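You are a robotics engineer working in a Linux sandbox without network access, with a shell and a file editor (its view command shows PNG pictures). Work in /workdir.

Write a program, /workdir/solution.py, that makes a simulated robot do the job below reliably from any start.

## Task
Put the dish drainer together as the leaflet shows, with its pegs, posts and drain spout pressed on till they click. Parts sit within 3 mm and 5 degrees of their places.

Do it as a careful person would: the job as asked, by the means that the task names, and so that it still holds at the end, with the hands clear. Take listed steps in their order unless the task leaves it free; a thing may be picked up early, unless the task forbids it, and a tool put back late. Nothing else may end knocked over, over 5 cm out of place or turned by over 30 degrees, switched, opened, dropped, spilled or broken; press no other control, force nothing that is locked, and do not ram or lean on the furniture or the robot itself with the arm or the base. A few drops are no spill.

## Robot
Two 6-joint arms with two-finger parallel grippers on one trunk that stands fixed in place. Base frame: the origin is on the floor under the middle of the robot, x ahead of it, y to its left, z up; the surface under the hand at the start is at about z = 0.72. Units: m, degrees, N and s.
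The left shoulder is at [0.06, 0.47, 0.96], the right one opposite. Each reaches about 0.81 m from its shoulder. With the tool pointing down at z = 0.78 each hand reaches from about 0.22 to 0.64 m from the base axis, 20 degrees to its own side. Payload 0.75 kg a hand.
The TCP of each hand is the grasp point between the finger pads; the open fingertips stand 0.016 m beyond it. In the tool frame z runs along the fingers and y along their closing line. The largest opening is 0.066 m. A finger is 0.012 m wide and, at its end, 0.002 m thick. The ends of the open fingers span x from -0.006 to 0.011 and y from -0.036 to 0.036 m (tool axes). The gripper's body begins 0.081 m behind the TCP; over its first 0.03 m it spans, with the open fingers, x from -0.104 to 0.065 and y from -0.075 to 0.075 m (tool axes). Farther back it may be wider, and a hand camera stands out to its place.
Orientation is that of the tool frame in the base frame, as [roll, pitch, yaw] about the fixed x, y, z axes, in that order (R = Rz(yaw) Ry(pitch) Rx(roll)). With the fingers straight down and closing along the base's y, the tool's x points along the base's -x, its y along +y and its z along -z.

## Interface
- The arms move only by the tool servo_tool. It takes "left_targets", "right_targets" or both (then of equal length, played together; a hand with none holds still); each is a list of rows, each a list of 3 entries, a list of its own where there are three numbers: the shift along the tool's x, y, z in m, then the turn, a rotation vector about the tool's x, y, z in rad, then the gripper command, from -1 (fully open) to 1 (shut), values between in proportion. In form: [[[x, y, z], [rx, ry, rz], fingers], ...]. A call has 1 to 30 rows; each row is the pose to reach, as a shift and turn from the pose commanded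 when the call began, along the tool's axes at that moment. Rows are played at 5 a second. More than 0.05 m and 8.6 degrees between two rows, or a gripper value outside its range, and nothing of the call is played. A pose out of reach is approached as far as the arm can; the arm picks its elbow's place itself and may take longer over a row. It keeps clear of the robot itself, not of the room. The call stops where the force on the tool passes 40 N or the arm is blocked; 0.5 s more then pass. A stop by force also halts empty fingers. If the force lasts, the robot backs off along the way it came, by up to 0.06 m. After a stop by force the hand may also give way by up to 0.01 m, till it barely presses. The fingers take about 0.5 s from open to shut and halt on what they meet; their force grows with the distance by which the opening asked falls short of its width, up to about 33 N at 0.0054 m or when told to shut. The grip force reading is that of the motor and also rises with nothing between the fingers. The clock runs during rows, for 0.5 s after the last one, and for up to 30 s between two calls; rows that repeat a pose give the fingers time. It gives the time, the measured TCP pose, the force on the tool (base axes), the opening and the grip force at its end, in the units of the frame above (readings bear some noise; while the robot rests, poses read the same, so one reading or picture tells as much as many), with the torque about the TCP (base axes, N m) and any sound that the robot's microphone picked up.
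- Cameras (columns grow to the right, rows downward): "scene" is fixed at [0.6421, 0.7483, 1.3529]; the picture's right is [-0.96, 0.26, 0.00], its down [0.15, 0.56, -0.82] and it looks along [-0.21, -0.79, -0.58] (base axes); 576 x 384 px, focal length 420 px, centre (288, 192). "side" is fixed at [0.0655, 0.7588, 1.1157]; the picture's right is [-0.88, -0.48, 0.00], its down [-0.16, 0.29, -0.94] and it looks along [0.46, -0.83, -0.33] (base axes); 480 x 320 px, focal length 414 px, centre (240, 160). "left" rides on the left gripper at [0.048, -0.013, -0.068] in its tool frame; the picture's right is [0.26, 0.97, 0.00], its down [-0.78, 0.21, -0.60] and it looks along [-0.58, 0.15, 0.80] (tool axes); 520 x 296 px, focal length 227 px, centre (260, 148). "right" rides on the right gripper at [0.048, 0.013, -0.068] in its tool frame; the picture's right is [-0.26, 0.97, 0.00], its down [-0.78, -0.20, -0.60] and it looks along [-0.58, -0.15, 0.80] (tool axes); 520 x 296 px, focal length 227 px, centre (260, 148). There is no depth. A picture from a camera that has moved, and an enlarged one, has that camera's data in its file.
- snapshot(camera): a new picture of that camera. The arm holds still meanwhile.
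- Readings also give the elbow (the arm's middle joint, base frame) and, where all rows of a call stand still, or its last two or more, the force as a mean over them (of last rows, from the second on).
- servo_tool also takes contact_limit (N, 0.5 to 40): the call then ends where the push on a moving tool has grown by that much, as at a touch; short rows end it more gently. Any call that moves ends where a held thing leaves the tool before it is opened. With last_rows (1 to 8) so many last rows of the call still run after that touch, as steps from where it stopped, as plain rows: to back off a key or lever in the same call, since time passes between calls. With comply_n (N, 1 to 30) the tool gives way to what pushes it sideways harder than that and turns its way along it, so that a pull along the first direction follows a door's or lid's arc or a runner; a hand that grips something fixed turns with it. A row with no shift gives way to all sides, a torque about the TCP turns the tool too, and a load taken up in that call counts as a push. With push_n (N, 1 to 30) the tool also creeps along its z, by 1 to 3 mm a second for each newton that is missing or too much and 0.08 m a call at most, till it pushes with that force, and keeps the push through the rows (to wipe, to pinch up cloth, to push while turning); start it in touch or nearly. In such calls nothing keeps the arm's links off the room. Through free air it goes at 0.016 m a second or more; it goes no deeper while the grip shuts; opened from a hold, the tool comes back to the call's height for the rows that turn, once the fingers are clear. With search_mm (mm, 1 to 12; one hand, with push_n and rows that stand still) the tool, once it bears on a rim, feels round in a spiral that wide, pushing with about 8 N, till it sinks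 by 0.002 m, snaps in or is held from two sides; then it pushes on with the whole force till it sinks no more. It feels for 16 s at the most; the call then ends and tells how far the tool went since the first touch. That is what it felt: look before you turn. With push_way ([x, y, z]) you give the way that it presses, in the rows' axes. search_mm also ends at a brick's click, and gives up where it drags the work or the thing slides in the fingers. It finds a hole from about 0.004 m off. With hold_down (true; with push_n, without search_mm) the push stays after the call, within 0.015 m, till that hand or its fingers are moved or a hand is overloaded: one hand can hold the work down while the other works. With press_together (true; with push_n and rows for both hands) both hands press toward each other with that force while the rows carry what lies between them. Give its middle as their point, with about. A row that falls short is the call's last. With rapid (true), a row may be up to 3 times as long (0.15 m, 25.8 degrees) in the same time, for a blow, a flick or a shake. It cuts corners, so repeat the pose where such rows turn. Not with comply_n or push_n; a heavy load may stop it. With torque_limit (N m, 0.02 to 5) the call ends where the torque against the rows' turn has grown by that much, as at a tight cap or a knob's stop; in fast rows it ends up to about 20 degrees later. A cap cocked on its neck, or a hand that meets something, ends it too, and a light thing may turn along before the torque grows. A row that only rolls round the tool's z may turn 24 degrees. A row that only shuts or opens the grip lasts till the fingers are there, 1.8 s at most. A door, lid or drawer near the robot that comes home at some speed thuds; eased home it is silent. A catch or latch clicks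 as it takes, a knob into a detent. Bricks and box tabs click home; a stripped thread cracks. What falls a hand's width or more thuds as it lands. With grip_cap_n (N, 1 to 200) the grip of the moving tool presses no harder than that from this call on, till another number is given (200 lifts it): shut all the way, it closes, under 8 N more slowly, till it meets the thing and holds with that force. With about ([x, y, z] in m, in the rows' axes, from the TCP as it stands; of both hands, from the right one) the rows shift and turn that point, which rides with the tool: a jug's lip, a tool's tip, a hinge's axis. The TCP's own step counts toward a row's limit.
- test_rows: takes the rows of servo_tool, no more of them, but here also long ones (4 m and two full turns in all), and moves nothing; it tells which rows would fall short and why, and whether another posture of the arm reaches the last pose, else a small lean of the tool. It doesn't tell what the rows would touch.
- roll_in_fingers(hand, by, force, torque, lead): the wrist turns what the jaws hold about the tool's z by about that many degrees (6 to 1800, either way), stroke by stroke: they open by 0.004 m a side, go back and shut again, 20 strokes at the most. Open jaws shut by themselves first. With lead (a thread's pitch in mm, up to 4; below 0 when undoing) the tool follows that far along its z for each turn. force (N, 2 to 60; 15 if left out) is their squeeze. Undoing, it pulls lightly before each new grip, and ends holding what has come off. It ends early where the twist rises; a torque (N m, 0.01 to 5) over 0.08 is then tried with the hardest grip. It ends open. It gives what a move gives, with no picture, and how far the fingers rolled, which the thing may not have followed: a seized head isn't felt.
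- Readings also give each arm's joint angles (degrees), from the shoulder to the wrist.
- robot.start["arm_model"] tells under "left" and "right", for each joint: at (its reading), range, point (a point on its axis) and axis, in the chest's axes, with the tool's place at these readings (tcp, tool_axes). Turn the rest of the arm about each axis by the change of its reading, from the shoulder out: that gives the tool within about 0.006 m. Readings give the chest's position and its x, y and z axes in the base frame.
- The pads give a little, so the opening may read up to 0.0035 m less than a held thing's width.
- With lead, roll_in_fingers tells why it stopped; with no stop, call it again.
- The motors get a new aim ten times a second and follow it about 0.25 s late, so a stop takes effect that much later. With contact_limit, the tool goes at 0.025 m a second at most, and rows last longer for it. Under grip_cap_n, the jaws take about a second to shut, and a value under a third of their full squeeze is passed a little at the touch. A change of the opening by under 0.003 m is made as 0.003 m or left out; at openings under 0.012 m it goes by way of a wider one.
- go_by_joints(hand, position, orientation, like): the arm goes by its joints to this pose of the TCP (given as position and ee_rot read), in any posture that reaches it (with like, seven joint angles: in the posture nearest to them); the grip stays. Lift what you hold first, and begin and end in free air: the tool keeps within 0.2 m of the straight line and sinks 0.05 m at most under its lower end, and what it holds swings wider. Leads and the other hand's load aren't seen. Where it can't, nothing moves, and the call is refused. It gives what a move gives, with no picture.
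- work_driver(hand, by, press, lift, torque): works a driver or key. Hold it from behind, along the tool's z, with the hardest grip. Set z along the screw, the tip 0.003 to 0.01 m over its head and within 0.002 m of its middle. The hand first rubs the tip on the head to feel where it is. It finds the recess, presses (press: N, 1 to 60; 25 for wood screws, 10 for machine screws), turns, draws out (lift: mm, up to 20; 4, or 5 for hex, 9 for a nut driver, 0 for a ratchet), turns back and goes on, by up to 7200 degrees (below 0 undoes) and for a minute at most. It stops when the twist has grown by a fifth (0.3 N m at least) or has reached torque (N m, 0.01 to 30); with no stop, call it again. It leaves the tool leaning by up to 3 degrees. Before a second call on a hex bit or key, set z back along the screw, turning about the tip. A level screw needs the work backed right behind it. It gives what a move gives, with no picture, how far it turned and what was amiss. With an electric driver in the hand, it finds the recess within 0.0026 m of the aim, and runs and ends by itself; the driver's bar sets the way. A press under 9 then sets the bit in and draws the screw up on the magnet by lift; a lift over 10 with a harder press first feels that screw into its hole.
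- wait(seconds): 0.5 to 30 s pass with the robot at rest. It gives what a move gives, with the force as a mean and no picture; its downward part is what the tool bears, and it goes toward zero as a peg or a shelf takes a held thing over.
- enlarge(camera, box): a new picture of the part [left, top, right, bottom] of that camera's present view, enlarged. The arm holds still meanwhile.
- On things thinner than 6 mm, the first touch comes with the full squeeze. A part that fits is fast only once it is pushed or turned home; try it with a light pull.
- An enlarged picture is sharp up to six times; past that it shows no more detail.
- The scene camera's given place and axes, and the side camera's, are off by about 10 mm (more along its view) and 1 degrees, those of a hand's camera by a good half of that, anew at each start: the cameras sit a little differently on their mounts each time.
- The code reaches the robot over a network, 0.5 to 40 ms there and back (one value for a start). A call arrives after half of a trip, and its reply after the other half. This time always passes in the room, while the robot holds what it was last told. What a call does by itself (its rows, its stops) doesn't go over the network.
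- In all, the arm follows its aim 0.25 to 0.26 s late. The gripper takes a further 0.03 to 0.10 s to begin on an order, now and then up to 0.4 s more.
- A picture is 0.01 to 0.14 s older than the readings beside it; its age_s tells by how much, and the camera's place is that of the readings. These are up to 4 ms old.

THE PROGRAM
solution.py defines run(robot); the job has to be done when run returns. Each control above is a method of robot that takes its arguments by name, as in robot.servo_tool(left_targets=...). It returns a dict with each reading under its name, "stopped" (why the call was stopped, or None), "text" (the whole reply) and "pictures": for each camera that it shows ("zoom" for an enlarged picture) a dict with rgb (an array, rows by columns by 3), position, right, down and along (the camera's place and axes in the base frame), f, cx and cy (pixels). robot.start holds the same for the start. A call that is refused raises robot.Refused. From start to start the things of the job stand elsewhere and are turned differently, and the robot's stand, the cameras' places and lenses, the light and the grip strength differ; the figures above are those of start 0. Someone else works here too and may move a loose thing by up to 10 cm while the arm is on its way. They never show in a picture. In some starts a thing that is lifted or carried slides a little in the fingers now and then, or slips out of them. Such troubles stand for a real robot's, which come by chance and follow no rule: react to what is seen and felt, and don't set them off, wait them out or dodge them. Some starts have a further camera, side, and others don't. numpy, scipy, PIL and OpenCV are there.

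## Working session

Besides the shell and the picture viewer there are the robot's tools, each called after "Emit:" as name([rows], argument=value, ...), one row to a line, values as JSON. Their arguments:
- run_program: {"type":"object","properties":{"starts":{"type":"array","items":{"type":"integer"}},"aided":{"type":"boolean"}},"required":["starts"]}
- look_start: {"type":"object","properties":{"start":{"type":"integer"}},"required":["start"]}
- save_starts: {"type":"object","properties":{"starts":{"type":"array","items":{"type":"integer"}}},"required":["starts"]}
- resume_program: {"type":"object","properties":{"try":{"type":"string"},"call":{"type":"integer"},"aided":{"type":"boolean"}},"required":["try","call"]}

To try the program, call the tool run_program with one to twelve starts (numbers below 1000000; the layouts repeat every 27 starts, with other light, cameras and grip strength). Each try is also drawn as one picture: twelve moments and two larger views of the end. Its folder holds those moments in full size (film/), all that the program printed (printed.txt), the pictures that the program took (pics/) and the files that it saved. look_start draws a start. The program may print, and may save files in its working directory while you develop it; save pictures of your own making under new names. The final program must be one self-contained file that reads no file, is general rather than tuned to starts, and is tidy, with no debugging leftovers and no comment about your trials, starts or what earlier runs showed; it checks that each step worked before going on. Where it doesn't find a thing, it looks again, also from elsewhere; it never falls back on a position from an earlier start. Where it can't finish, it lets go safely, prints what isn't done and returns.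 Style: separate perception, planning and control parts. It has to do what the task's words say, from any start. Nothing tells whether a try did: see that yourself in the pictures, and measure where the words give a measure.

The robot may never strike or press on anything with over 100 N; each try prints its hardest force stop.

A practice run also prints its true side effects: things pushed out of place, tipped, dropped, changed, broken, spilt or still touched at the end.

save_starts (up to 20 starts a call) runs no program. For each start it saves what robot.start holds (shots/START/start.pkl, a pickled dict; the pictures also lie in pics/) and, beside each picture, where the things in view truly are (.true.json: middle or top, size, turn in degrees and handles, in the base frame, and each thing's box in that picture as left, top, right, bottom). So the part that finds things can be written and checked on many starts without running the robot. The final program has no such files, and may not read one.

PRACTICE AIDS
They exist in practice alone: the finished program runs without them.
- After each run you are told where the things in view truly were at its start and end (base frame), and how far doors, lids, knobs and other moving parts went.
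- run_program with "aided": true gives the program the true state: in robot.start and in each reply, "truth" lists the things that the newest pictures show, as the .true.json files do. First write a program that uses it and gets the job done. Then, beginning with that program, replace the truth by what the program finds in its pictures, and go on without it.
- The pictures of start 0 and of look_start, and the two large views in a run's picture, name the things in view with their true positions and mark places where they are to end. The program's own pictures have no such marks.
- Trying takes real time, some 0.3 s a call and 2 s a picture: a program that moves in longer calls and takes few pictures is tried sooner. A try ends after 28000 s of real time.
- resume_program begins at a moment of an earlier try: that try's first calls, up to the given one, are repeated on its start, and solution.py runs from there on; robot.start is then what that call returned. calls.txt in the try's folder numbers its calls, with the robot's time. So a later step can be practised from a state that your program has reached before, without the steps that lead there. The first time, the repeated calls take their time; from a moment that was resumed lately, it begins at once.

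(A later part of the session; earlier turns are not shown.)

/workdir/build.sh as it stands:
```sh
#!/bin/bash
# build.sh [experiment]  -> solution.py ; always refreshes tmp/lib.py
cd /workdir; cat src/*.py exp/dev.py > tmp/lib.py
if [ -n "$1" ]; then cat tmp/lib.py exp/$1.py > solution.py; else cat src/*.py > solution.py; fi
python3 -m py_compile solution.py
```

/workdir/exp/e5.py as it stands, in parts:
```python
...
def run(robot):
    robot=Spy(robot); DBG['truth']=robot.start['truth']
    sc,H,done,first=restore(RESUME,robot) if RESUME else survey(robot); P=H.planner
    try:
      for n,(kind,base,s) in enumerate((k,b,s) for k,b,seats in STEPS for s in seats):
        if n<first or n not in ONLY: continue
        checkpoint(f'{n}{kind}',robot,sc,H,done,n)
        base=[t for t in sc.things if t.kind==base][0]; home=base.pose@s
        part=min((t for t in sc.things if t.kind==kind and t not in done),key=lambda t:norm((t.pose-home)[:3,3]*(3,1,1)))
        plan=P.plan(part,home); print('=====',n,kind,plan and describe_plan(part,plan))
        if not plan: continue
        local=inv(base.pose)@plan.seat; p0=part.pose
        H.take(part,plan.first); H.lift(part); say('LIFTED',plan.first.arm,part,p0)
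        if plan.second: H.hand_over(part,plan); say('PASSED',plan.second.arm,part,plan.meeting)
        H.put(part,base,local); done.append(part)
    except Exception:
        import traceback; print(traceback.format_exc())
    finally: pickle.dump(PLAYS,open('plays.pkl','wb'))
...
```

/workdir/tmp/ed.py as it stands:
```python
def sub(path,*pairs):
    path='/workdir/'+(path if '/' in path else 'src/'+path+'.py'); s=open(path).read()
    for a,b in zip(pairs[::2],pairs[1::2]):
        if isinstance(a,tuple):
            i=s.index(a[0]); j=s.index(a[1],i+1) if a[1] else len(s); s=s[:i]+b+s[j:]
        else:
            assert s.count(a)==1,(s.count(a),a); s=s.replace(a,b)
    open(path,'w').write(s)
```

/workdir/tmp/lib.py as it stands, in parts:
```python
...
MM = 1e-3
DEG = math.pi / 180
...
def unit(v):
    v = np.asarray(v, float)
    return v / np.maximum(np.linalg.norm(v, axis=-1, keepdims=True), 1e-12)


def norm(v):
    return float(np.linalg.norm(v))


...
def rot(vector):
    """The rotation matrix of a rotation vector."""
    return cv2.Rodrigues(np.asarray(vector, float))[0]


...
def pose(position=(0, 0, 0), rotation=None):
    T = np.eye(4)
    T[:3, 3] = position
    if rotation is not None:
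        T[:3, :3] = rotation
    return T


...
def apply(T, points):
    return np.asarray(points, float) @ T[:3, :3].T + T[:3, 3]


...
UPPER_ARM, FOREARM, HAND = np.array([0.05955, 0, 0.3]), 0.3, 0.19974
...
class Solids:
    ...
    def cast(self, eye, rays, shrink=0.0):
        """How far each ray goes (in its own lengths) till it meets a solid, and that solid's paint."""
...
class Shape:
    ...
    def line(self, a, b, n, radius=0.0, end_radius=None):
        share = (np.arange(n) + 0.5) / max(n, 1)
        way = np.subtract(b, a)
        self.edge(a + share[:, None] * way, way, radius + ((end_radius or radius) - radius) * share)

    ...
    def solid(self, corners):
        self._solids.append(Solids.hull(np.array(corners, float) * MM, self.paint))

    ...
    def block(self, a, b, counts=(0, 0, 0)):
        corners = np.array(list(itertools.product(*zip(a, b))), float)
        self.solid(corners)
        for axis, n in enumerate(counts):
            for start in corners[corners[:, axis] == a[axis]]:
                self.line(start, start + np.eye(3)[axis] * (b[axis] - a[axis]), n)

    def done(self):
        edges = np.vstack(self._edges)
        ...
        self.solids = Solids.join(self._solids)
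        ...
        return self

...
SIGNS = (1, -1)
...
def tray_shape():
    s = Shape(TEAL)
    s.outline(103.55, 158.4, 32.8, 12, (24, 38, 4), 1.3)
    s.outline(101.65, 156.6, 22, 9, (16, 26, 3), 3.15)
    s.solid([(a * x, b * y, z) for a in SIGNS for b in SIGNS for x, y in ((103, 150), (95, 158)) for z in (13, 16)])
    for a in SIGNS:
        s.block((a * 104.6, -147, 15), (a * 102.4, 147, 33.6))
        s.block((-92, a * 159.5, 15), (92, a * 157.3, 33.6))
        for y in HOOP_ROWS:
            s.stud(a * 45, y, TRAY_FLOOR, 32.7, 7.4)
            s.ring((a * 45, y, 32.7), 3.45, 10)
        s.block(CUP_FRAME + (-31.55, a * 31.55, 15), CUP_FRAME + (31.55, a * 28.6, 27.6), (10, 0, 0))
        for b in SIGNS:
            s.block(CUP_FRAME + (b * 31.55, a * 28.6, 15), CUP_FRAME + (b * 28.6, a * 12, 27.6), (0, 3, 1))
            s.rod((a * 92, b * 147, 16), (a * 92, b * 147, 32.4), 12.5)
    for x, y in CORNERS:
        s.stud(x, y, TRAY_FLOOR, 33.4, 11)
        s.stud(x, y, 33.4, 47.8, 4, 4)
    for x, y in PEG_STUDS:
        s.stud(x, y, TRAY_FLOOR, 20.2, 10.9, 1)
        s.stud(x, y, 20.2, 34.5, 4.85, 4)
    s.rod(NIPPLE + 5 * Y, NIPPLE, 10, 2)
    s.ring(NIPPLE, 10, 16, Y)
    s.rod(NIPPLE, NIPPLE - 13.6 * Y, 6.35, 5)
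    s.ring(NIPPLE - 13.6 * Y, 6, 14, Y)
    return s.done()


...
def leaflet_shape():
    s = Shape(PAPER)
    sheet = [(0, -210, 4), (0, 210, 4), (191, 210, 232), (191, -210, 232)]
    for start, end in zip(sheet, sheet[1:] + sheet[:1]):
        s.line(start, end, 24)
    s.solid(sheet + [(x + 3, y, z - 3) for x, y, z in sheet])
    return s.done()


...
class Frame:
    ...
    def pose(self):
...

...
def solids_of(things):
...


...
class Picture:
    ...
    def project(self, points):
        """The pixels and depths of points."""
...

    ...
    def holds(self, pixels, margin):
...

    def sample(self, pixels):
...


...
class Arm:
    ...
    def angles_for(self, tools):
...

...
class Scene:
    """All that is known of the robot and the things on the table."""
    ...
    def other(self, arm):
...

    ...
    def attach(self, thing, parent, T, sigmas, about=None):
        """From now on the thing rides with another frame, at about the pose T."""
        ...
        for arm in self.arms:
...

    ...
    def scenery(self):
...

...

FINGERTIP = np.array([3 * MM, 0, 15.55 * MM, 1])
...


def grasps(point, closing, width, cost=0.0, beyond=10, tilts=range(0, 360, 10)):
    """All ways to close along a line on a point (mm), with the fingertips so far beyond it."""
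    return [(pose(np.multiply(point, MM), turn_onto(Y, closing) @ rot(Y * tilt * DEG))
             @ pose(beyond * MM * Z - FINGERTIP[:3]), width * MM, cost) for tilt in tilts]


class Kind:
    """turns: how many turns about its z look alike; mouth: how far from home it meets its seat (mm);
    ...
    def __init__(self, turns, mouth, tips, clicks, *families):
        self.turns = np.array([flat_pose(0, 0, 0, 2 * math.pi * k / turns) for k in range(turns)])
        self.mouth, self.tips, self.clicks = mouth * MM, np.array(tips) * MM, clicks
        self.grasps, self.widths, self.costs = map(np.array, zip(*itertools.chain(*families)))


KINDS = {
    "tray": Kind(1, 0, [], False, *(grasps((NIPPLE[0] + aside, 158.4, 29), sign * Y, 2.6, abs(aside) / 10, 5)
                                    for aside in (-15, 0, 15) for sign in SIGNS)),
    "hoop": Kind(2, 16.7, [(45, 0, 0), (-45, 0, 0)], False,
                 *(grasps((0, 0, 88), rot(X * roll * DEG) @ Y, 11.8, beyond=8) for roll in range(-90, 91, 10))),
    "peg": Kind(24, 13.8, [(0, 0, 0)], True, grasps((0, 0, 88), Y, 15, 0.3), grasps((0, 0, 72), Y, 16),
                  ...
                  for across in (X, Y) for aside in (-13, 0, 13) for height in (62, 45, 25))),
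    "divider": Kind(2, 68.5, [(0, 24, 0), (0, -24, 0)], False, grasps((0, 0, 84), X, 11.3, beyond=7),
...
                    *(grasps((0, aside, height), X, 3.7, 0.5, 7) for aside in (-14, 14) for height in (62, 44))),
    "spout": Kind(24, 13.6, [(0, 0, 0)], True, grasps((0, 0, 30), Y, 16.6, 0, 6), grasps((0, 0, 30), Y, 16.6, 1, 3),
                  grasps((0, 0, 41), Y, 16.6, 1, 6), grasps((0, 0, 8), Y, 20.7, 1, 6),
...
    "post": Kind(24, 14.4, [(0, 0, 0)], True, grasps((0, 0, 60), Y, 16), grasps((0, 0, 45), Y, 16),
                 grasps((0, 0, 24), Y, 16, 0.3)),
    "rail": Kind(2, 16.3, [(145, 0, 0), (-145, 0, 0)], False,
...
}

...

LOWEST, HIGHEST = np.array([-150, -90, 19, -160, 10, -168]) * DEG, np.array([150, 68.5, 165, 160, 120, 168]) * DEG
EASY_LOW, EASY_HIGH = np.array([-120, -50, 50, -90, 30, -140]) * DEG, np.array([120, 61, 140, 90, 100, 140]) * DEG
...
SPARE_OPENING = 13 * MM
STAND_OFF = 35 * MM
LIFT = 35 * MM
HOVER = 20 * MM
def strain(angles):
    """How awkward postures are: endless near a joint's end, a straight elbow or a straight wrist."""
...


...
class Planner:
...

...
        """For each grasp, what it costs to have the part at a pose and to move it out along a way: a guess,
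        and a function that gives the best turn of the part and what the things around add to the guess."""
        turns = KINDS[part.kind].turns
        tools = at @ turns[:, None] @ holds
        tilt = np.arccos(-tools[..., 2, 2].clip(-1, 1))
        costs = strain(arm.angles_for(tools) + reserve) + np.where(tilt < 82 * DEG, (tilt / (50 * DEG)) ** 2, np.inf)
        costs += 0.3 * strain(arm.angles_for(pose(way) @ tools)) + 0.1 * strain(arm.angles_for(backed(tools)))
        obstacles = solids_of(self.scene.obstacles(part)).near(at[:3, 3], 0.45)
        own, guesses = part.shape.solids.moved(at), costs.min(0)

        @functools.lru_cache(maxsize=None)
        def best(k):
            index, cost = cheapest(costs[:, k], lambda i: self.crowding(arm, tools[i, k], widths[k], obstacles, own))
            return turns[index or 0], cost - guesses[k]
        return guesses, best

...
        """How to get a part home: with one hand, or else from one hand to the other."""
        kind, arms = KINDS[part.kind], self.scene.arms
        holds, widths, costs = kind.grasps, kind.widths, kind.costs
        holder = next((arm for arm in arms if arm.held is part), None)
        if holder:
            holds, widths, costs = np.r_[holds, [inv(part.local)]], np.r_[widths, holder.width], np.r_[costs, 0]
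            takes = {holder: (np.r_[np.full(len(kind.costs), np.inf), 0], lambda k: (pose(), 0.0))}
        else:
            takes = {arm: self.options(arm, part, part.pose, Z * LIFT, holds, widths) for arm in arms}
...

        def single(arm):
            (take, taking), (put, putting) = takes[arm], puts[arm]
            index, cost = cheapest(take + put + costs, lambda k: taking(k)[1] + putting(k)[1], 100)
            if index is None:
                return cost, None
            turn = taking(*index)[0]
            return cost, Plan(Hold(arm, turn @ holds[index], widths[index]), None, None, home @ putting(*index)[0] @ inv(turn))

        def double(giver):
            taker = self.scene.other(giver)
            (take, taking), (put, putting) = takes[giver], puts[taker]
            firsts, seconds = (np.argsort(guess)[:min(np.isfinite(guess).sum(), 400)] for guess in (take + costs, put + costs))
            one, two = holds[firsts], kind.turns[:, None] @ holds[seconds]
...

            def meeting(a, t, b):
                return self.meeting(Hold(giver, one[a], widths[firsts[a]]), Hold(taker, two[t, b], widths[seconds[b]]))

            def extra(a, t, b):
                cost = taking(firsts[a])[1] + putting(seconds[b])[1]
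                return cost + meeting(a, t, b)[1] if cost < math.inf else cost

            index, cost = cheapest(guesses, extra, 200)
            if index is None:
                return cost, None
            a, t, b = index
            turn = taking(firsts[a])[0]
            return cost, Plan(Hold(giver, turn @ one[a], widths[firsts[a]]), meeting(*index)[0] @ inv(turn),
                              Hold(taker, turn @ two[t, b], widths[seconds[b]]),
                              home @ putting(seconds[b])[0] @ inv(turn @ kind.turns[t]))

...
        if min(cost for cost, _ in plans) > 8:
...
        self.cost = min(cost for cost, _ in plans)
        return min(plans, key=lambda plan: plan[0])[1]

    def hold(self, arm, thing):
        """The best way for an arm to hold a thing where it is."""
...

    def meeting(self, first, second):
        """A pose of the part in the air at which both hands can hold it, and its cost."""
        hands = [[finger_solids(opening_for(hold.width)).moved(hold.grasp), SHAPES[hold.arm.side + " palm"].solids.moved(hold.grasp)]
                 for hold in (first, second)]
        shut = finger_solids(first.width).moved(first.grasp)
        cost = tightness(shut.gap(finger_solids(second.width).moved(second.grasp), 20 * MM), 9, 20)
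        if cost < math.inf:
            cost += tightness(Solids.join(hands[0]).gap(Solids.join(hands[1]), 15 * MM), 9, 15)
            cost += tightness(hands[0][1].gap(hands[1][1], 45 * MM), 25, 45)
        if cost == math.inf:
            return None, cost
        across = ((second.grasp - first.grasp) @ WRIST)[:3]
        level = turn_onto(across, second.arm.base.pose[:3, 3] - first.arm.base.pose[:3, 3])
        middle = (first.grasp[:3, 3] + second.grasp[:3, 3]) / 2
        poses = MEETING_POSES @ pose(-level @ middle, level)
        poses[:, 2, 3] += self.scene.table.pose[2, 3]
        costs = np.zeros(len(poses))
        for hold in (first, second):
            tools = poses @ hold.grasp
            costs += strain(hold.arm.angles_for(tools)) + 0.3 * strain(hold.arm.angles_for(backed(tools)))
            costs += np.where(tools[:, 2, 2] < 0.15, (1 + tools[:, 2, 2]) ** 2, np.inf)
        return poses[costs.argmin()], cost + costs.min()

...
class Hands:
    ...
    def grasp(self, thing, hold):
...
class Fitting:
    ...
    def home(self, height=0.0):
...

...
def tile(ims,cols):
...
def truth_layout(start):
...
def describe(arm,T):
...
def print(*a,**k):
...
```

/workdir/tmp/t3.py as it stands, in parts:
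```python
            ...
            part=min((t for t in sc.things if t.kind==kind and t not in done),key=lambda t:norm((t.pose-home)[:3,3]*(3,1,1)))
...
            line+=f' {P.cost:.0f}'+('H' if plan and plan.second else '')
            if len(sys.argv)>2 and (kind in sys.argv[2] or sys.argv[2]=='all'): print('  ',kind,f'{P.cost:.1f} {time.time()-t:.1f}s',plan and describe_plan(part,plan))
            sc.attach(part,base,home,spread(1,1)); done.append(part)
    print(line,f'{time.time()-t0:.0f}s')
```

```bash
cd /workdir/tmp
python3 - <<'E'
from ed import *
sub('j_parts',
('    "rail": Kind(','}\n'),'''    "rail": Kind(2, 16.3, [(145, 0, 0), (-145, 0, 0)], False,
                 *(grasps((along, roll / 8, 8.5 + abs(roll) / 8), rot(X * roll * DEG) @ Y, 19.6,
                          (along / 70) ** 2 + (roll / 8) ** 2, 4.5, range(120, 241, 10))
                   for along in range(-147, 148, 21) for roll in range(-20, 21, 5))),
''',
'cost=0.0, beyond=10):','cost=0.0, beyond=10, tilts=range(0, 360, 10)):','for tilt in range(0, 360, 10)]','for tilt in tilts]',
'grasps((0, 0, 8), Y, 20.7, 1, 6)),','grasps((0, 0, 8), Y, 20.7, 1, 6),\n                  *(grasps((0, 0, 24.85), sign * Z, 49.7, 3, 4, [0]) for sign in SIGNS)),',
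'grasps((0, 0, 84), X, 11.3, beyond=7),','grasps((0, 0, 84), X, 11.3, beyond=7),\n                    grasps((0, 0, 83), Y, 26.8, 1, 3),')
sub('k_plan',
'np.array([-150, -90, 22, -160, 10, -168]) * DEG, np.array([150, 66, 165','np.array([-150, -90, 19, -160, 10, -168]) * DEG, np.array([150, 68.5, 165',
'np.array([120, 58, 140','np.array([120, 61, 140',
'SPARE_OPENING = 13','PRESSING = np.array([0, 4, 0, 0, 0, 0]) * DEG\nSPARE_OPENING = 13',
'def options(self, arm, part, at, way, holds, widths):','def options(self, arm, part, at, way, holds, widths, reserve=0.0):',
'costs = strain(arm.angles_for(tools)) + np.where(tilt','costs = strain(arm.angles_for(tools) + reserve) + np.where(tilt',
'def plan(self, part, home):','def plan(self, part, home, placers):',
'''        puts = {arm: self.options(arm, part, home, home[:3, 2] * (kind.mouth + HOVER), holds, widths) for arm in arms}
''','''        puts = {arm: self.options(arm, part, home, home[:3, 2] * (kind.mouth + HOVER), holds, widths,
                                  PRESSING * kind.clicks * home[2, 2]) for arm in placers}
''',
('            facing = np.einsum','\n            def meeting'),'''            tips, wrists = (np.linalg.norm((one @ point)[:, None, None] - two @ point, axis=-1) for point in (FINGERTIP, WRIST))
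            guesses = (take + costs)[firsts, None, None] + (put + costs)[seconds] + 4
            guesses += (1.5 - tips / 0.03).clip(0) + (3 - wrists / 0.13).clip(0)
            guesses[(wrists < 0.25) | (tips < 18 * MM)] = np.inf
''',
'unit(first.grasp[:3, 2] - second.grasp[:3, 2])','((second.grasp - first.grasp) @ WRIST)[:3]',
('        plans = [single(arm)','        self.cost'),'''        plans = [(math.inf, None)] + [single(arm) for arm in takes if arm in puts]
        if min(cost for cost, _ in plans) > 8:
            plans += [double(arm) for arm in takes if self.scene.other(arm) in puts]
''')
sub('j_parts','FINGERTIP = np.array([3 * MM, 0, 15.55 * MM, 1])\n','FINGERTIP = np.array([3 * MM, 0, 15.55 * MM, 1])\nWRIST = np.array([0, 0, -HAND, 1])\n')
sub('tmp/t3.py','plan=P.plan(part,home)',"plan=P.plan(part,home,[a for a in sc.arms if kind!='spout' or P.hold(sc.other(a),base)])")
E
cd .. && ./build.sh e5 && cd tmp && (OMP_NUM_THREADS=1 python3 t3.py "range(0,27,2)" > o1.txt & OMP_NUM_THREADS=1 python3 t3.py "range(1,27,2)" > o2.txt; wait; sort -n o1.txt o2.txt)
```

```text
Traceback (most recent call last):
  File "/workdir/tmp/t3.py", line 12, in <module>
    t=time.time(); plan=P.plan(part,home,[a for a in sc.arms if kind!='spout' or P.hold(sc.other(a),base)])
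                        ~~~~~~^^^^^^^^^^^^^^^^^^^^^^^^^^^^^^^^^^^^^^^^^^^^^^^^^^^^^^^^^^^^^^^^^^^^^^^^^^^^^
  File "/workdir/tmp/lib.py", line 1075, in plan
    plans += [double(arm) for arm in takes if self.scene.other(arm) in puts]
              ~~~~~~^^^^^
  File "/workdir/tmp/lib.py", line 1054, in double
    guesses += (1.5 - tips / 0.03).clip(0) + (3 - wrists / 0.13).clip(0)
ValueError: non-broadcastable output operand with shape (279,1,306) doesn't match the broadcast shape (279,2,306)
Traceback (most recent call last):
  File "/workdir/tmp/t3.py", line 12, in <module>
    t=time.time(); plan=P.plan(part,home,[a for a in sc.arms if kind!='spout' or P.hold(sc.other(a),base)])
                        ~~~~~~^^^^^^^^^^^^^^^^^^^^^^^^^^^^^^^^^^^^^^^^^^^^^^^^^^^^^^^^^^^^^^^^^^^^^^^^^^^^^
  File "/workdir/tmp/lib.py", line 1075, in plan
    plans += [double(arm) for arm in takes if self.scene.other(arm) in puts]
              ~~~~~~^^^^^
  File "/workdir/tmp/lib.py", line 1054, in double
    guesses += (1.5 - tips / 0.03).clip(0) + (3 - wrists / 0.13).clip(0)
ValueError: non-broadcastable output operand with shape (0,1,104) doesn't match the broadcast shape (0,24,104)
```

```bash
cd /workdir/tmp && python3 - <<'E'
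from ed import *
sub('k_plan','''            guesses = (take + costs)[firsts, None, None] + (put + costs)[seconds] + 4
            guesses += (1.5 - tips / 0.03).clip(0) + (3 - wrists / 0.13).clip(0)
''','''            guesses = 4 + (1.5 - tips / 0.03).clip(0) + (3 - wrists / 0.13).clip(0)
            guesses += (take + costs)[firsts, None, None] + (put + costs)[seconds]
''')
E
cat > all3.sh <<'E'
cd /workdir; ./build.sh e5; cd tmp; export OMP_NUM_THREADS=1
python3 t3.py "range(0,27,2)" > o1.txt & python3 t3.py "range(1,27,2)" > o2.txt; wait; sort -n o1.txt o2.txt
E
bash all3.sh
```

```text
0 [ 0.49 -0.05] hoop 3 2 0 0 peg 0 0 0 cup 11H divider 7H spout 7 post 13H 1 0 0 rail 8 1 3s
1 [0.39 0.1 ] hoop 0 0 0 0 peg 1 0 0 cup 0 divider 0 spout inf post 11H 13H 0 0 rail 3 inf 8s
2 [ 0.49 -0.05] hoop 3 2 0 0 peg 0 0 0 cup 13H divider 7H spout 1 post 13H 1 0 0 rail inf 0 2s
3 [0.44 0.  ] hoop 0 0 0 0 peg 0 0 0 cup 13H divider 7H spout 1 post 13H 1 0 0 rail 6 0 2s
4 [ 0.44 -0.05] hoop 0 0 0 0 peg 0 0 0 cup 12H divider 7H spout 1 post 13H 0 0 0 rail 5 0 2s
5 [0.44 0.05] hoop 0 0 0 0 peg 0 0 0 cup 4 divider 2 spout inf post 13H 3 0 0 rail 8 0 2s
6 [0.39 0.05] hoop 0 0 0 0 peg 0 0 0 cup 1 divider 1 spout 1 post 11H 2 0 0 rail 2 inf 7s
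7 [ 0.49 -0.05] hoop 3 2 0 0 peg 0 0 0 cup 13H divider 7H spout 1 post 13H 1 0 0 rail 6 0 2s
8 [ 0.39 -0.05] hoop 0 0 0 0 peg 0 0 0 cup 11H divider 7H spout 1 post 3 0 0 0 rail 3 inf 7s
9 [0.44 0.  ] hoop 0 0 0 0 peg 0 0 0 cup 13H divider 7H spout 2 post 13H 1 0 0 rail 4 0 2s
10 [ 0.44 -0.05] hoop 0 0 0 0 peg 0 0 0 cup 11H divider 7H spout 1 post 13H 0 0 0 rail 2 0 2s
11 [0.39 0.1 ] hoop 0 0 0 0 peg 1 0 0 cup 0 divider 0 spout 1 post 11H 13H 0 0 rail 3 inf 7s
12 [0.44 0.05] hoop 0 0 0 0 peg 0 0 0 cup 4 divider 2 spout 1 post 13H 3 0 0 rail 10 0 2s
13 [0.44 0.  ] hoop 0 0 0 0 peg 0 0 0 cup 12H divider 7H spout inf post 13H 1 0 0 rail 4 0 2s
14 [ 0.54 -0.05] hoop inf 4 2 0 peg 1 0 0 cup 14H divider 7H spout 1 post inf 1 0 0 rail inf 0 2s
15 [0.44 0.05] hoop 0 0 0 0 peg 0 0 0 cup 4 divider 2 spout 1 post 13H 3 0 0 rail 7 0 1s
16 [ 0.49 -0.05] hoop 3 2 0 0 peg 0 0 0 cup 11H divider 7H spout 1 post 13H 1 0 0 rail 5 0 2s
17 [ 0.49 -0.05] hoop 3 2 0 0 peg 0 0 0 cup 9H divider 7H spout 1 post 13H 1 0 0 rail 8 0 2s
18 [0.49 0.05] hoop 0 0 0 0 peg 1 0 0 cup 13H divider 7H spout inf post 13H 11H 0 0 rail 9 0 2s
19 [ 0.44 -0.1 ] hoop 3 2 0 0 peg 0 0 0 cup 1 divider 7H spout 3 post 3 0 0 0 rail 7 1 2s
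20 [0.44 0.  ] hoop 0 0 0 0 peg 0 0 0 cup 14H divider 7H spout inf post 13H 1 0 0 rail 4 0 2s
21 [0.49 0.05] hoop 0 0 0 0 peg 1 0 0 cup 13H divider 7H spout 2 post 13H 11H 0 0 rail 8 0 2s
22 [0.44 0.  ] hoop 0 0 0 0 peg 0 0 0 cup 17H divider 7H spout 3 post 13H 1 0 0 rail 5 0 2s
23 [0.54 0.1 ] hoop 0 0 0 0 peg 5 1 0 cup inf divider 9H spout 1 post 13H 11H 2 0 rail inf 1 1s
24 [0.44 0.  ] hoop 0 0 0 0 peg 0 0 0 cup 12H divider 7H spout inf post 13H 1 0 0 rail 9 0 3s
25 [ 0.39 -0.05] hoop 0 0 0 0 peg 0 0 0 cup 1 divider 7H spout 1 post 3 0 0 0 rail 4 inf 6s
26 [ 0.49 -0.1 ] hoop inf inf 2 0 peg 0 0 0 cup 2 divider 7H spout inf post 13H 0 0 0 rail 9 1 3s
```

```bash
cd /workdir/tmp && python3 - <<'E'
from ed import *
sub('tmp/t3.py',"            sc.attach(","""            if not plan and len(sys.argv)>2:
                K=KINDS[kind]; print('  FAIL',kind,part.middle/MM,'axis',part.pose[:3,2],'holds',[bool(P.hold(a,sc.things[0])) for a in sc.arms])
                for what,at,way in (('take',part.pose,Z*LIFT),('put',home,home[:3,2]*(K.mouth+HOVER))):
                    for a in sc.arms:
                        g,b=P.options(a,part,at,way,K.grasps,K.widths); ks=[k for k in np.argsort(g+K.costs)[:150] if g[k]<np.inf]; ok=[k for k in ks if b(k)[1]<np.inf]
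                        if ks: print('    ',what,a.side,len(ks),len(ok),[describe(a,at@b(k)[0]@K.grasps[k])+str(np.round(K.grasps[k]@FINGERTIP/MM)[:3]) for k in ok[:1]])
            sc.attach(""")
E
python3 t3.py "[1,2,5,13,14,18,20,23,24,26,6,8,11,25]" none | grep -v "^[0-9].*hoop" | cut -c1-170
```

```text
  FAIL spout [ 592.88 -156.09  729.51] axis [ 0.8   0.6  -0.05] holds [True, False]
     take right 58 3 ['r tilt 17 roll 0 q [30, 61, 53, 3, 49, -9][ 6.  0. 32.]']
     put left 56 3 ['l tilt 36 roll 30 q [-69, 55, 69, 38, 31, -3][ 6.  0. 32.]']
     put right 104 59 ['r tilt 30 roll -30 q [65, 38, 103, -50, 36, 16][-6.  0. 30.]']
  FAIL rail [245.   116.   726.25] axis [0. 0. 1.] holds [False, False]
     take left 150 0 []
     take right 150 0 []
     put left 150 142 ['l tilt 0 roll 0 q [-57, 27, 95, 0, 58, 33][0. 0. 4.]']
     put right 150 130 ['r tilt 20 roll 0 q [64, 49, 56, 10, 57, -30][2. 0. 4.]']
  FAIL rail [655.   109.   726.25] axis [0. 0. 1.] holds [False, False]
     take left 83 0 []
     put left 150 134 ['l tilt 50 roll -5 q [-28, 61, 46, -53, 54, -91][81. -1.  6.]']
     put right 150 93 ['r tilt 40 roll 0 q [25, 57, 49, 41, 62, 99][39.  0.  5.]']
  FAIL spout [ 472.15 -149.97  729.51] axis [-0.97 -0.22 -0.05] holds [True, False]
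     take right 83 1 ['r tilt 15 roll -3 q [33, 47, 82, 19, 45, -83][ 0. -4. 25.]']
     put left 9 0 []
     put right 107 59 ['r tilt 45 roll 45 q [60, 39, 114, -89, 38, -131][ 6.  0. 30.]']
  FAIL spout [ 658.91 -213.12  729.51] axis [ 0.57  0.82 -0.05] holds [True, False]
     take right 53 6 ['r tilt 27 roll 0 q [18, 66, 47, 22, 47, 131][-5.  0. 33.]']
     put right 114 59 ['r tilt 45 roll 45 q [56, 35, 123, -101, 36, -120][ 6.  0. 30.]']
  FAIL hoop [590.   184.   774.95] axis [0. 0. 1.] holds [True, False]
     take left 150 40 ['l tilt 14 roll -10 q [-27, 51, 56, -5, 60, -26][ 1. -1. 80.]']
     put left 79 76 ['l tilt 36 roll 30 q [-45, 58, 46, -8, 40, 134][-3.  4. 81.]']
     put right 141 133 ['r tilt 22 roll -10 q [45, 55, 49, -9, 55, -130][-3. -1. 81.]']
  FAIL post [ 636.   -292.    771.15] axis [0. 0. 1.] holds [True, False]
     take right 49 33 ['r tilt 10 roll 0 q [18, 58, 50, -3, 63, 19][ 2.  0. 35.]']
     put left 36 29 ['l tilt 40 roll 0 q [-27, 57, 53, -33, 39, -127][-6.  0. 52.]']
  FAIL rail [ 688.   -235.    726.25] axis [0. 0. 1.] holds [False, False]
     take right 64 0 []
     put left 57 27 ['l tilt 51 roll -10 q [-21, 64, 40, -52, 59, -85][144.  -2.   7.]']
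     put right 150 132 ['r tilt 50 roll 5 q [17, 63, 41, 52, 64, 85][81.  1.  6.]']
  FAIL spout [ 678.9  -298.89  729.51] axis [ 0.66 -0.75 -0.05] holds [True, False]
     take right 68 0 []
     put right 104 59 ['r tilt 45 roll 45 q [54, 41, 107, -88, 35, -138][ 6.  0. 30.]']
  FAIL spout [ 703.89 -339.9   729.51] axis [ 0.72 -0.69 -0.05] holds [True, False]
     take right 60 2 ['r tilt 30 roll -3 q [5, 67, 45, 28, 50, 124][ 0. -4. 25.]']
     put right 114 59 ['r tilt 45 roll 45 q [56, 35, 123, -101, 36, -120][ 6.  0. 30.]']
  FAIL cup [466.  546.  757.3] axis [0. 0. 1.] holds [True, False]
     take left 150 149 ['l tilt 0 roll 0 q [10, 29, 105, 0, 46, 89][ 0.  0. 52.]']
     put left 1 0 []
     put right 29 0 []
  FAIL rail [690.   153.   726.25] axis [0. 0. 1.] holds [False, False]
     take left 86 0 []
     put left 150 115 ['l tilt 50 roll -5 q [-16, 62, 43, -53, 64, -84][39. -1.  6.]']
     put right 6 0 []
  FAIL spout [ 583.15 -351.    729.51] axis [-1.   -0.   -0.05] holds [True, False]
     take right 75 1 ['r tilt 3 roll 0 q [13, 54, 65, -1, 58, -167][6. 0. 8.]']
     put right 114 59 ['r tilt 45 roll 45 q [56, 35, 123, -101, 36, -120][ 6.  0. 30.]']
  FAIL hoop [540.   134.   774.95] axis [0. 0. 1.] holds [True, False]
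     take left 150 42 ['l tilt 10 roll 0 q [-37, 51, 55, 7, 66, -39][ 1.  0. 80.]']
     put left 67 66 ['l tilt 41 roll 30 q [-55, 57, 52, 18, 32, 105][-4.  3. 82.]']
     put right 150 150 ['r tilt 10 roll 10 q [39, 49, 56, 8, 68, 36][ 0.  1. 80.]']
  FAIL hoop [540.   166.   774.95] axis [0. 0. 1.] holds [True, False]
     take left 150 50 ['l tilt 10 roll 0 q [-34, 47, 63, 6, 62, -37][ 1.  0. 80.]']
     put left 95 79 ['l tilt 31 roll 30 q [-47, 57, 47, -16, 48, 138][-1.  4. 81.]']
     put right 150 54 ['r tilt 14 roll 10 q [44, 48, 59, 0, 59, 45][ 1.  1. 80.]']
  FAIL spout [ 521.85 -298.03  729.51] axis [ 0.98  0.17 -0.05] holds [True, False]
     take right 86 0 []
     put right 122 59 ['r tilt 0 roll -0 q [24, 35, 103, 0, 43, 114][ 6.  0. 30.]']
  FAIL rail [236.    -6.   726.25] axis [0. 0. 1.] holds [False, False]
     take left 150 0 []
     take right 150 0 []
     put left 150 142 ['l tilt 0 roll 0 q [-60, 34, 82, 0, 64, 30][0. 0. 4.]']
     put right 150 142 ['r tilt 10 roll 0 q [64, 45, 62, 5, 64, -28][1. 0. 4.]']
  FAIL rail [ 229.   -109.    726.25] axis [0. 0. 1.] holds [False, False]
     take left 150 0 []
     take right 150 0 []
     put left 150 142 ['l tilt 10 roll 0 q [-64, 45, 62, -5, 64, 28][1. 0. 4.]']
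     put right 150 142 ['r tilt 0 roll 0 q [60, 34, 82, 0, 64, -30][0. 0. 4.]']
  FAIL rail [247.    29.   726.25] axis [0. 0. 1.] holds [False, False]
     take left 150 0 []
     take right 150 0 []
     put left 150 142 ['l tilt 0 roll 0 q [-57, 27, 95, 0, 58, 33][0. 0. 4.]']
     put right 150 130 ['r tilt 20 roll 0 q [64, 49, 56, 10, 57, -30][2. 0. 4.]']
  FAIL rail [228.    79.   726.25] axis [0. 0. 1.] holds [False, False]
     take left 150 0 []
     take right 150 0 []
     put left 150 142 ['l tilt 10 roll 0 q [-64, 45, 62, -5, 64, 28][1. 0. 4.]']
     put right 150 142 ['r tilt 0 roll 0 q [60, 34, 82, 0, 64, -30][0. 0. 4.]']
```

```bash
cd /workdir && cat exp/e6.py && cut -c1-200 runs/018_start8/log.txt | head -50; cd tmp; python3 - <<'E'
from lib import *
for st in (1,6,8,11,25):
    W=truth_layout(st); T=sorted((T for k,T in W if k=='rail'),key=lambda T:T[0,3])[0]
    print(st,apply(T,[(-.147,0,0),(.147,0,0)])[:,:2].ravel()/MM)
E
```

```text
def run(robot):
    robot=Spy(robot); DBG['save']=False
    sc=scene_from_truth(robot,start_number()); P=Planner(sc); H=Hands(sc,P); L,R=sc.arms
    rng=np.random.default_rng(0); DOWN=np.diag([-1.,1,-1]); H.rest(L); D=H.drivers[R]; C=SHOULDERS['right']@tool_pose(D.command)
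    for yaw,tilt,roll in [(y,t,r) for y in (90,-90) for t in (-30,0,30) for r in (0,-15)]+[(y,t,0) for y in (0,180,45,135) for t in (-20,0,20)]:
      for z in (0.737,):
        Ts=[pose((0.33-0.005*k,-0.12,z),rot(Y*-roll*DEG)@rot(Z*yaw*DEG)@rot(-Y*tilt*DEG)@DOWN) for k in range(30)]
        t=robot.test_rows(right_targets=[[s[:3,3].tolist(),rotvec(s).tolist(),0] for s in inv(C)@np.array(Ts)])['text']
        m=re.search(r"row (\d+)",t)
        if m:
            T=Ts[int(m[1])-1]; pl=sc.platform.solids()
            print(yaw,tilt,roll,'x %.3f'%T[0,3],np.round([s.moved(T).gap(pl,0.05)/MM for s in SHAPES['right palm']._solids+[finger_solids(0.033)]]),t[:150] if yaw==90 and tilt==-30 else 'body' in t[:200])
        else: print(yaw,tilt,roll,t[:80])
90 -30 0 x 0.250 [-6. 25. 45. 45. 37. 18.] right hand would fall short: row 17, 18, 19, 20, 21, 22, 23, 24, 25, 26, 27, 28, 29, 30 (row 17: the arm would meet the robot's body; short by 0.004 m
90 -30 -15 x 0.230 [-10.  22.  43.  33.  38.  12.] right hand would fall short: row 21, 22, 23, 24, 25, 26, 27, 28, 29, 30 (row 21: the arm would meet the robot's body; short by 0.007 m and 0.0 degree
90 0 0 x 0.250 [-6. 25. 45. 45. 37. 19.] True
90 0 -15 x 0.225 [-8. 21. 32. 38. 35. 10.] True
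90 30 0 x 0.250 [-6. 25. 45. 45. 37. 18.] True
90 30 -15 x 0.230 [-10.  22.  33.  47.  34.  12.] True
-90 -30 0 x 0.250 [-6. 25. 50. 45. 37. 18.] True
-90 -30 -15 x 0.230 [-10.  22.  50.  33.  34.  12.] True
-90 0 0 x 0.250 [-6. 25. 50. 45. 37. 19.] True
-90 0 -15 x 0.225 [-8. 21. 50. 41. 35. 10.] True
-90 30 0 x 0.250 [-6. 25. 50. 45. 37. 18.] True
-90 30 -15 x 0.230 [-10.  22.  50.  48.  38.  12.] True
0 -20 0 x 0.205 [ 24.  15. -10.  50.  21.  14.] True
0 0 0 x 0.235 [ 33.  15. -11.  50.  19.  29.] True
0 20 0 x 0.260 [ 21.   7. -13.  50.   6.  25.] True
180 -20 0 x 0.320 [50. 50. 50. -6. 50. 50.] True
180 0 0 x 0.275 [50. 50. 50. -1. 50. 50.] True
180 20 0 every row is in reach
45 -20 0 x 0.220 [-11.   4.  -5.  50.  27.   2.] True
45 0 0 x 0.235 [-14.  -4.  -6.  50.  20.   5.] True
45 20 0 x 0.260 [-12.  -2.  -3.  49.  16.  14.] True
135 -20 0 x 0.290 [ 16.  23.  50. -11.  40.  33.] True
135 0 0 x 0.260 [ 9. 16. 50. -1. 44. 22.] True
135 20 0 x 0.220 [-11.   4.  50.  20.  27.  -0.] True
1 [245. 263. 245. -31.]
6 [ 251.37  140.19  220.63 -152.19]
8 [ 231.57   37.98  226.43 -255.98]
11 [ 244.43  175.98  249.57 -117.98]
25 [222.87 -67.91 233.13 225.91]
```

```bash
cd /workdir/tmp && cat > l1.py <<'E'
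from lib import *
import sys
ims=[]
for run,n in (('020_start0',0),('019_start9',0)):
    pics,things=pickle.load(open(f'../runs/{run}/look{n:03d}.pkl','rb'))
    for p in pics:
        im=cv2.imdecode(p['rgb'],1)[:,:,::-1]; print(run,im.shape,p['pose'][:3,3])
        if im.shape[1]==576: ims.append(cv2.resize(im[84:384,0:240],None,fx=3,fy=3,interpolation=cv2.INTER_CUBIC))
        if im.shape[1]==480: ims.append(cv2.resize(im[0:300,0:240],None,fx=3,fy=3,interpolation=cv2.INTER_CUBIC))
cv2.imwrite('l1.png',tile(ims[:2],2))
E
python3 l1.py
```

```text
020_start0 (384, 576, 3) [0.66 0.76 1.35]
020_start0 (296, 520, 3) [ 0.38 -0.27  1.08]
020_start0 (296, 520, 3) [0.24 0.04 1.11]
020_start0 (320, 480, 3) [0.06 0.75 1.12]
019_start9 (384, 576, 3) [-0.07  0.72  1.75]
019_start9 (296, 520, 3) [ 0.3  -0.21  1.12]
019_start9 (296, 520, 3) [0.35 0.13 1.05]
019_start9 (320, 480, 3) [0.35 0.81 1.22]
```

View /workdir/tmp/l1.png

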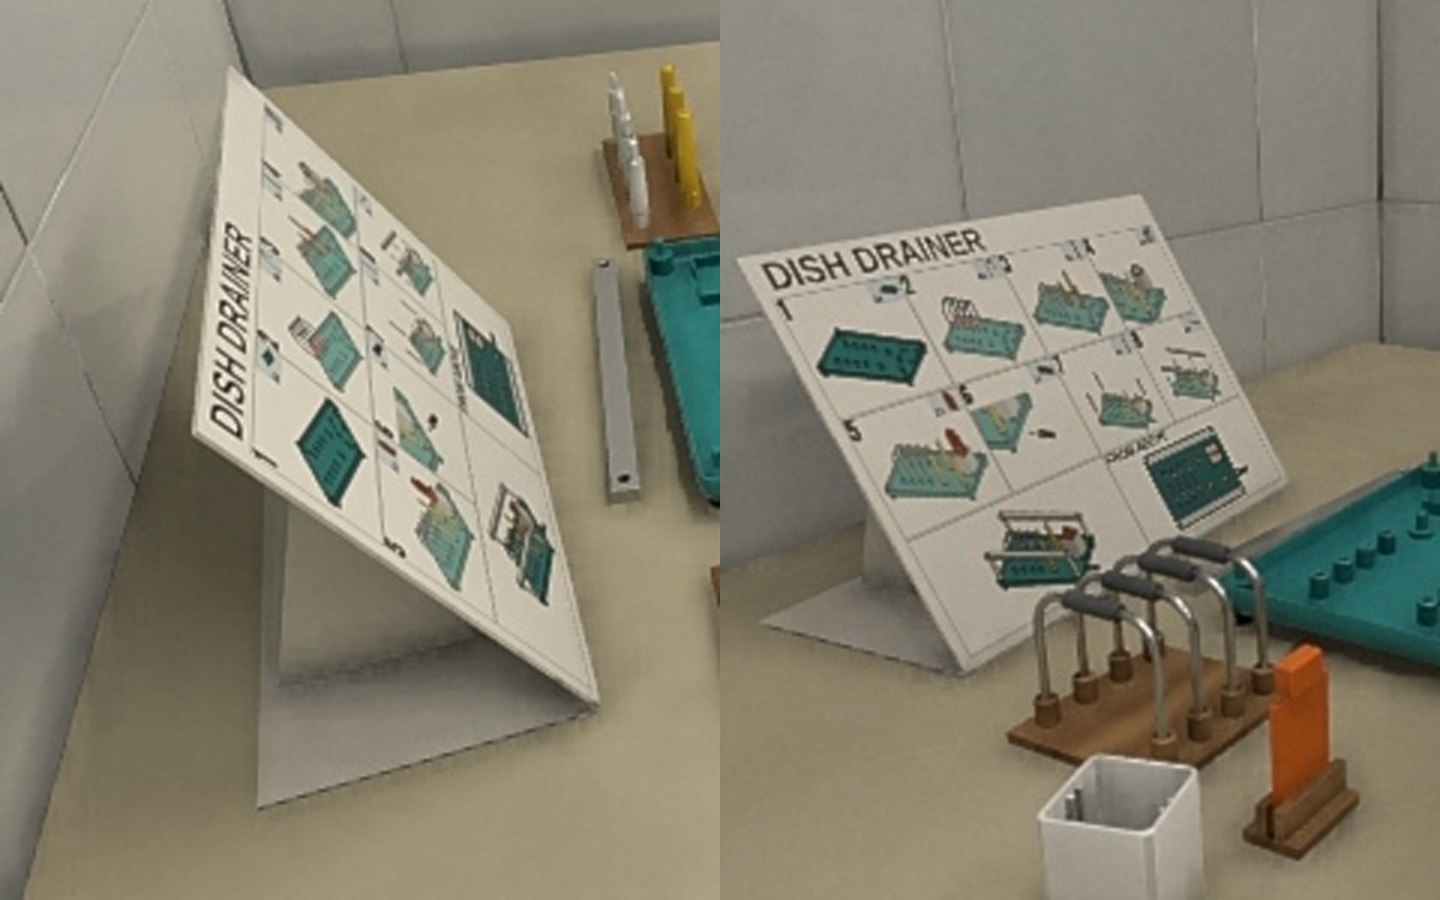

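```bash
cd /workdir/tmp && cat > l2.py <<'E'
from lib import *
import glob
def cams(run):
    first=pickle.load(open(f'../runs/{run}/look000.pkl','rb'))[0]; out={}
    for p in first: out[cv2.imdecode(p['rgb'],1).shape[1]]=p
    for f in sorted(glob.glob(f'../runs/{run}/look*.pkl')):
        pics,things=pickle.load(open(f,'rb'))
        for p in pics: out[cv2.imdecode(p['rgb'],1).shape[1]]['pose']=p['pose']
    return out,things
C,things=cams('020_start0'); print(things[0][1][:3,3]/MM)
A=np.array([(192,433),(230,66),(511,323),(600,697),(258,807)])/3+(0,84); B=np.array([(20,256),(422,195),(568,480),(248,670),(42,623)])/3
P=[]
for a,b in zip(A,B):
    M=0;v=0
    for c,px in ((C[576],a),(C[480],b)):
        d=unit(c['pose'][:3,:3]@[(px[0]-c['cx'])/c['f'],(px[1]-c['cy'])/c['f'],1]); Q=np.eye(3)-np.outer(d,d); M=M+Q; v=v+Q@c['pose'][:3,3]
    P.append(np.linalg.solve(M,v)/MM)
P=np.array(P); print(P); print(np.linalg.norm(P[:4]-np.roll(P[:4],1,0),axis=1))
E
python3 l2.py; ls ../shots | wc -l; ls ../shots/0 ../shots/0/pics; cat p1.py | head -40
```

```text
[489.81 -49.66 719.7 ]
[[ 833.68  267.36  984.57]
 [ 867.36 -150.56  983.35]
 [ 714.38 -154.9   729.39]
 [ 682.27  253.75  726.65]
 [ 874.05  271.27  720.54]]
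[299.39 419.28 296.51 409.92]
27
../shots/0:
pics
start.pkl

../shots/0/pics:
000_left.json
000_left.png
000_left.true.json
000_right.json
000_right.png
000_right.true.json
000_scene.json
000_scene.png
000_scene.true.json
000_side.json
000_side.png
000_side.true.json
from lib import *
CAM=pickle.load(open('cams.pkl','rb'))
def ortho(views,o,u,v,ru,rv,step,S=(420,420)):
    a,b=np.meshgrid(np.linspace(*ru,S[0]),np.linspace(*rv,S[1]))
    P=(np.array(o)+a[...,None]*u+b[...,None]*v)*MM; acc=0; W=1e-9
    for st,c in views:
        s=pickle.load(open(f'../shots/{st}/start.pkl','rb')); p=Picture(s['pictures'][c],Frame(CAM[st,c][0])); px,d=p.project(P)
        w=(p.holds(px,0)&(d>0))[...,None]; acc=acc+p.sample(px)[...,::-1]*w; W=W+w
    o=np.clip(255*(acc/W/255)**0.6,0,255).astype(np.uint8)
    for k in range(int(np.ceil(ru[0]/step))*step,ru[1],step):
        x=int(round((k-ru[0])/(ru[1]-ru[0])*(S[0]-1))); o[::4,x]=(0,0,255); cv2.putText(o,str(k),(x,10),0,0.35,(0,255,255))
    for k in range(int(np.ceil(rv[0]/step))*step,rv[1],step):
        y=int(round((k-rv[0])/(rv[1]-rv[0])*(S[1]-1))); o[y,::4]=(0,0,255); cv2.putText(o,str(k),(0,y),0,0.35,(0,255,255))
    return o
if __name__=='__main__':
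  cv2.imwrite('v.png',tile([ortho([(s,c) for s in (0,2,7,16,17,14,23)],(0,0,833),X,Y,(-300,400),(-800,800),100,(300,500)) for c in ('scene','side','left')]+[ortho([(s,'scene') for s in (0,2,7,16,17,14,23)],(200,0,0),Y,-Z,(-800,800),(-1300,-500),100,(480,500))],4))
```

```bash
cd /workdir/tmp && python3 - <<'E'
from ed import *
sub('d_models',('    sheet = [','    return s.done()'),'''    sheet = [(0, -210, 7.5), (0, 210, 7.5), (148.5, 210, 264.7), (148.5, -210, 264.7)]
    for start, end in zip(sheet, sheet[1:] + sheet[:1]):
        s.line(start, end, 30)
    s.solid(sheet + [(x + 5.2, y, z - 3) for x, y, z in sheet])
    s.block((5, -210, 0), (192, 210, 1.5))
''')
from lib import *
cv2.imwrite('v.png',tile([cv2.resize(cv2.imread(f'../shots/{s}/pics/000_scene.png'),(288,192),interpolation=cv2.INTER_AREA) for s in range(25)],5))
E
```

```text
(no output)
```

View /workdir/tmp/v.png

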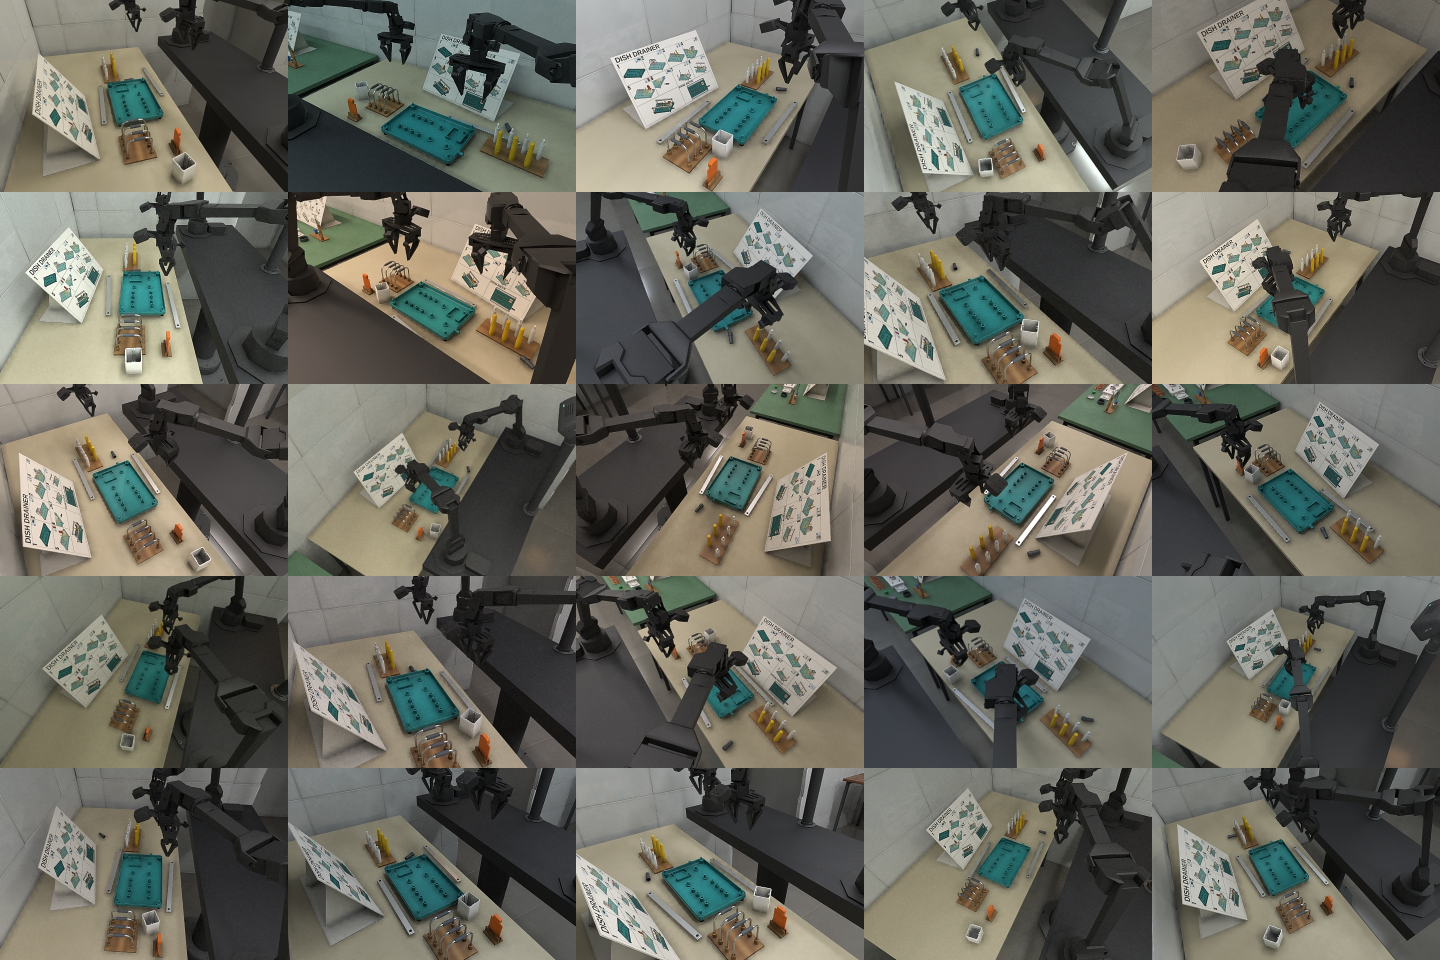

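```bash
cd /workdir && ./build.sh e5 && cd tmp && cat > w1.py <<'E'
from lib import *
import types
rows=[]
grid=np.array([(x,y,.72) for x in np.arange(.25,.75,.01) for y in np.arange(-.55,.55,.01)])
for st in range(27):
    sc=Scene(types.SimpleNamespace(start=pickle.load(open(f'../shots/{st}/start.pkl','rb'))))
    line=f'{st:2d}'
    for n,s in sc.shots.items():
        p=Picture(s,sc.cameras[n]); px,d=p.project(grid); eye=p.camera.pose[:3,3]
        ok=p.holds(px,0)&(d>0)&(solids_of(sc.scenery()).cast(eye,grid-eye)[0]>1)
        c=np.log(p.sample(px[ok][None])[0]+4); ch=np.c_[c[:,0]-c[:,1],c[:,1]-c[:,2]]
        bright=c.sum(1)>np.percentile(c.sum(1),40)
        m=np.median(ch[bright],0); teal=ch[:,0]-m[0]<-0.5
        line+=f' {n[:2]} {m} {np.median(ch[teal],0)[0] if teal.sum()>30 else 0:.2f}'; rows.append(m)
    if st%3==0 or st==1: print(line)
rows=np.array(rows); print(np.percentile(rows,[0,5,50,95,100],axis=0).T, np.percentile(rows.sum(1),[0,5,50,80,95,100]))
E
python3 w1.py
```

```text
 0 sc [0.07 0.21] -0.91 ri [0.   0.18] -0.91 le [0.07 0.2 ] -0.90 si [0.08 0.21] -0.95
 1 sc [-0.07  0.14] -1.14 ri [0.07 0.21] -0.83 le [0.07 0.25] -0.69 si [0.02 0.19] -0.92
 3 sc [0.01 0.16] -0.83 ri [0.01 0.14] -0.84 le [0.05 0.15] -0.93 si [0.05 0.18] -0.98
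 6 sc [0.14 0.24] -0.81 ri [0.1  0.23] -0.60 le [0.09 0.21] -0.83 si [0.11 0.24] -0.93
 9 sc [0.08 0.21] -0.89 ri [0.07 0.22] -0.84 le [0.08 0.21] -0.86 si [0.06 0.21] -0.95
12 sc [0.11 0.2 ] -0.50 ri [0.1  0.22] -0.83 le [0.04 0.16] -0.89 si [0.1  0.21] -0.94
15 sc [0.04 0.23] -0.89 ri [-0.02  0.18] -0.92 le [0.03 0.18] -0.93 si [0.01 0.17] -1.00
18 sc [0.01 0.1 ] -0.90 ri [-0.03  0.13] -1.21 le [-0.02  0.1 ] -1.00 si [0.01 0.11] -1.04
21 sc [0.02 0.13] -0.89 ri [0.09 0.18] -0.85 le [0.06 0.15] -0.93 si [0.08 0.16] -0.94
24 sc [0.03 0.16] -0.90 ri [0.08 0.15] -0.80 le [0.08 0.17] -0.90 si [0.07 0.17] -0.94
[[-0.07 -0.01  0.05  0.1   0.14]
 [ 0.1   0.11  0.16  0.23  0.25]] [0.05 0.11 0.22 0.28 0.32 0.38]
```

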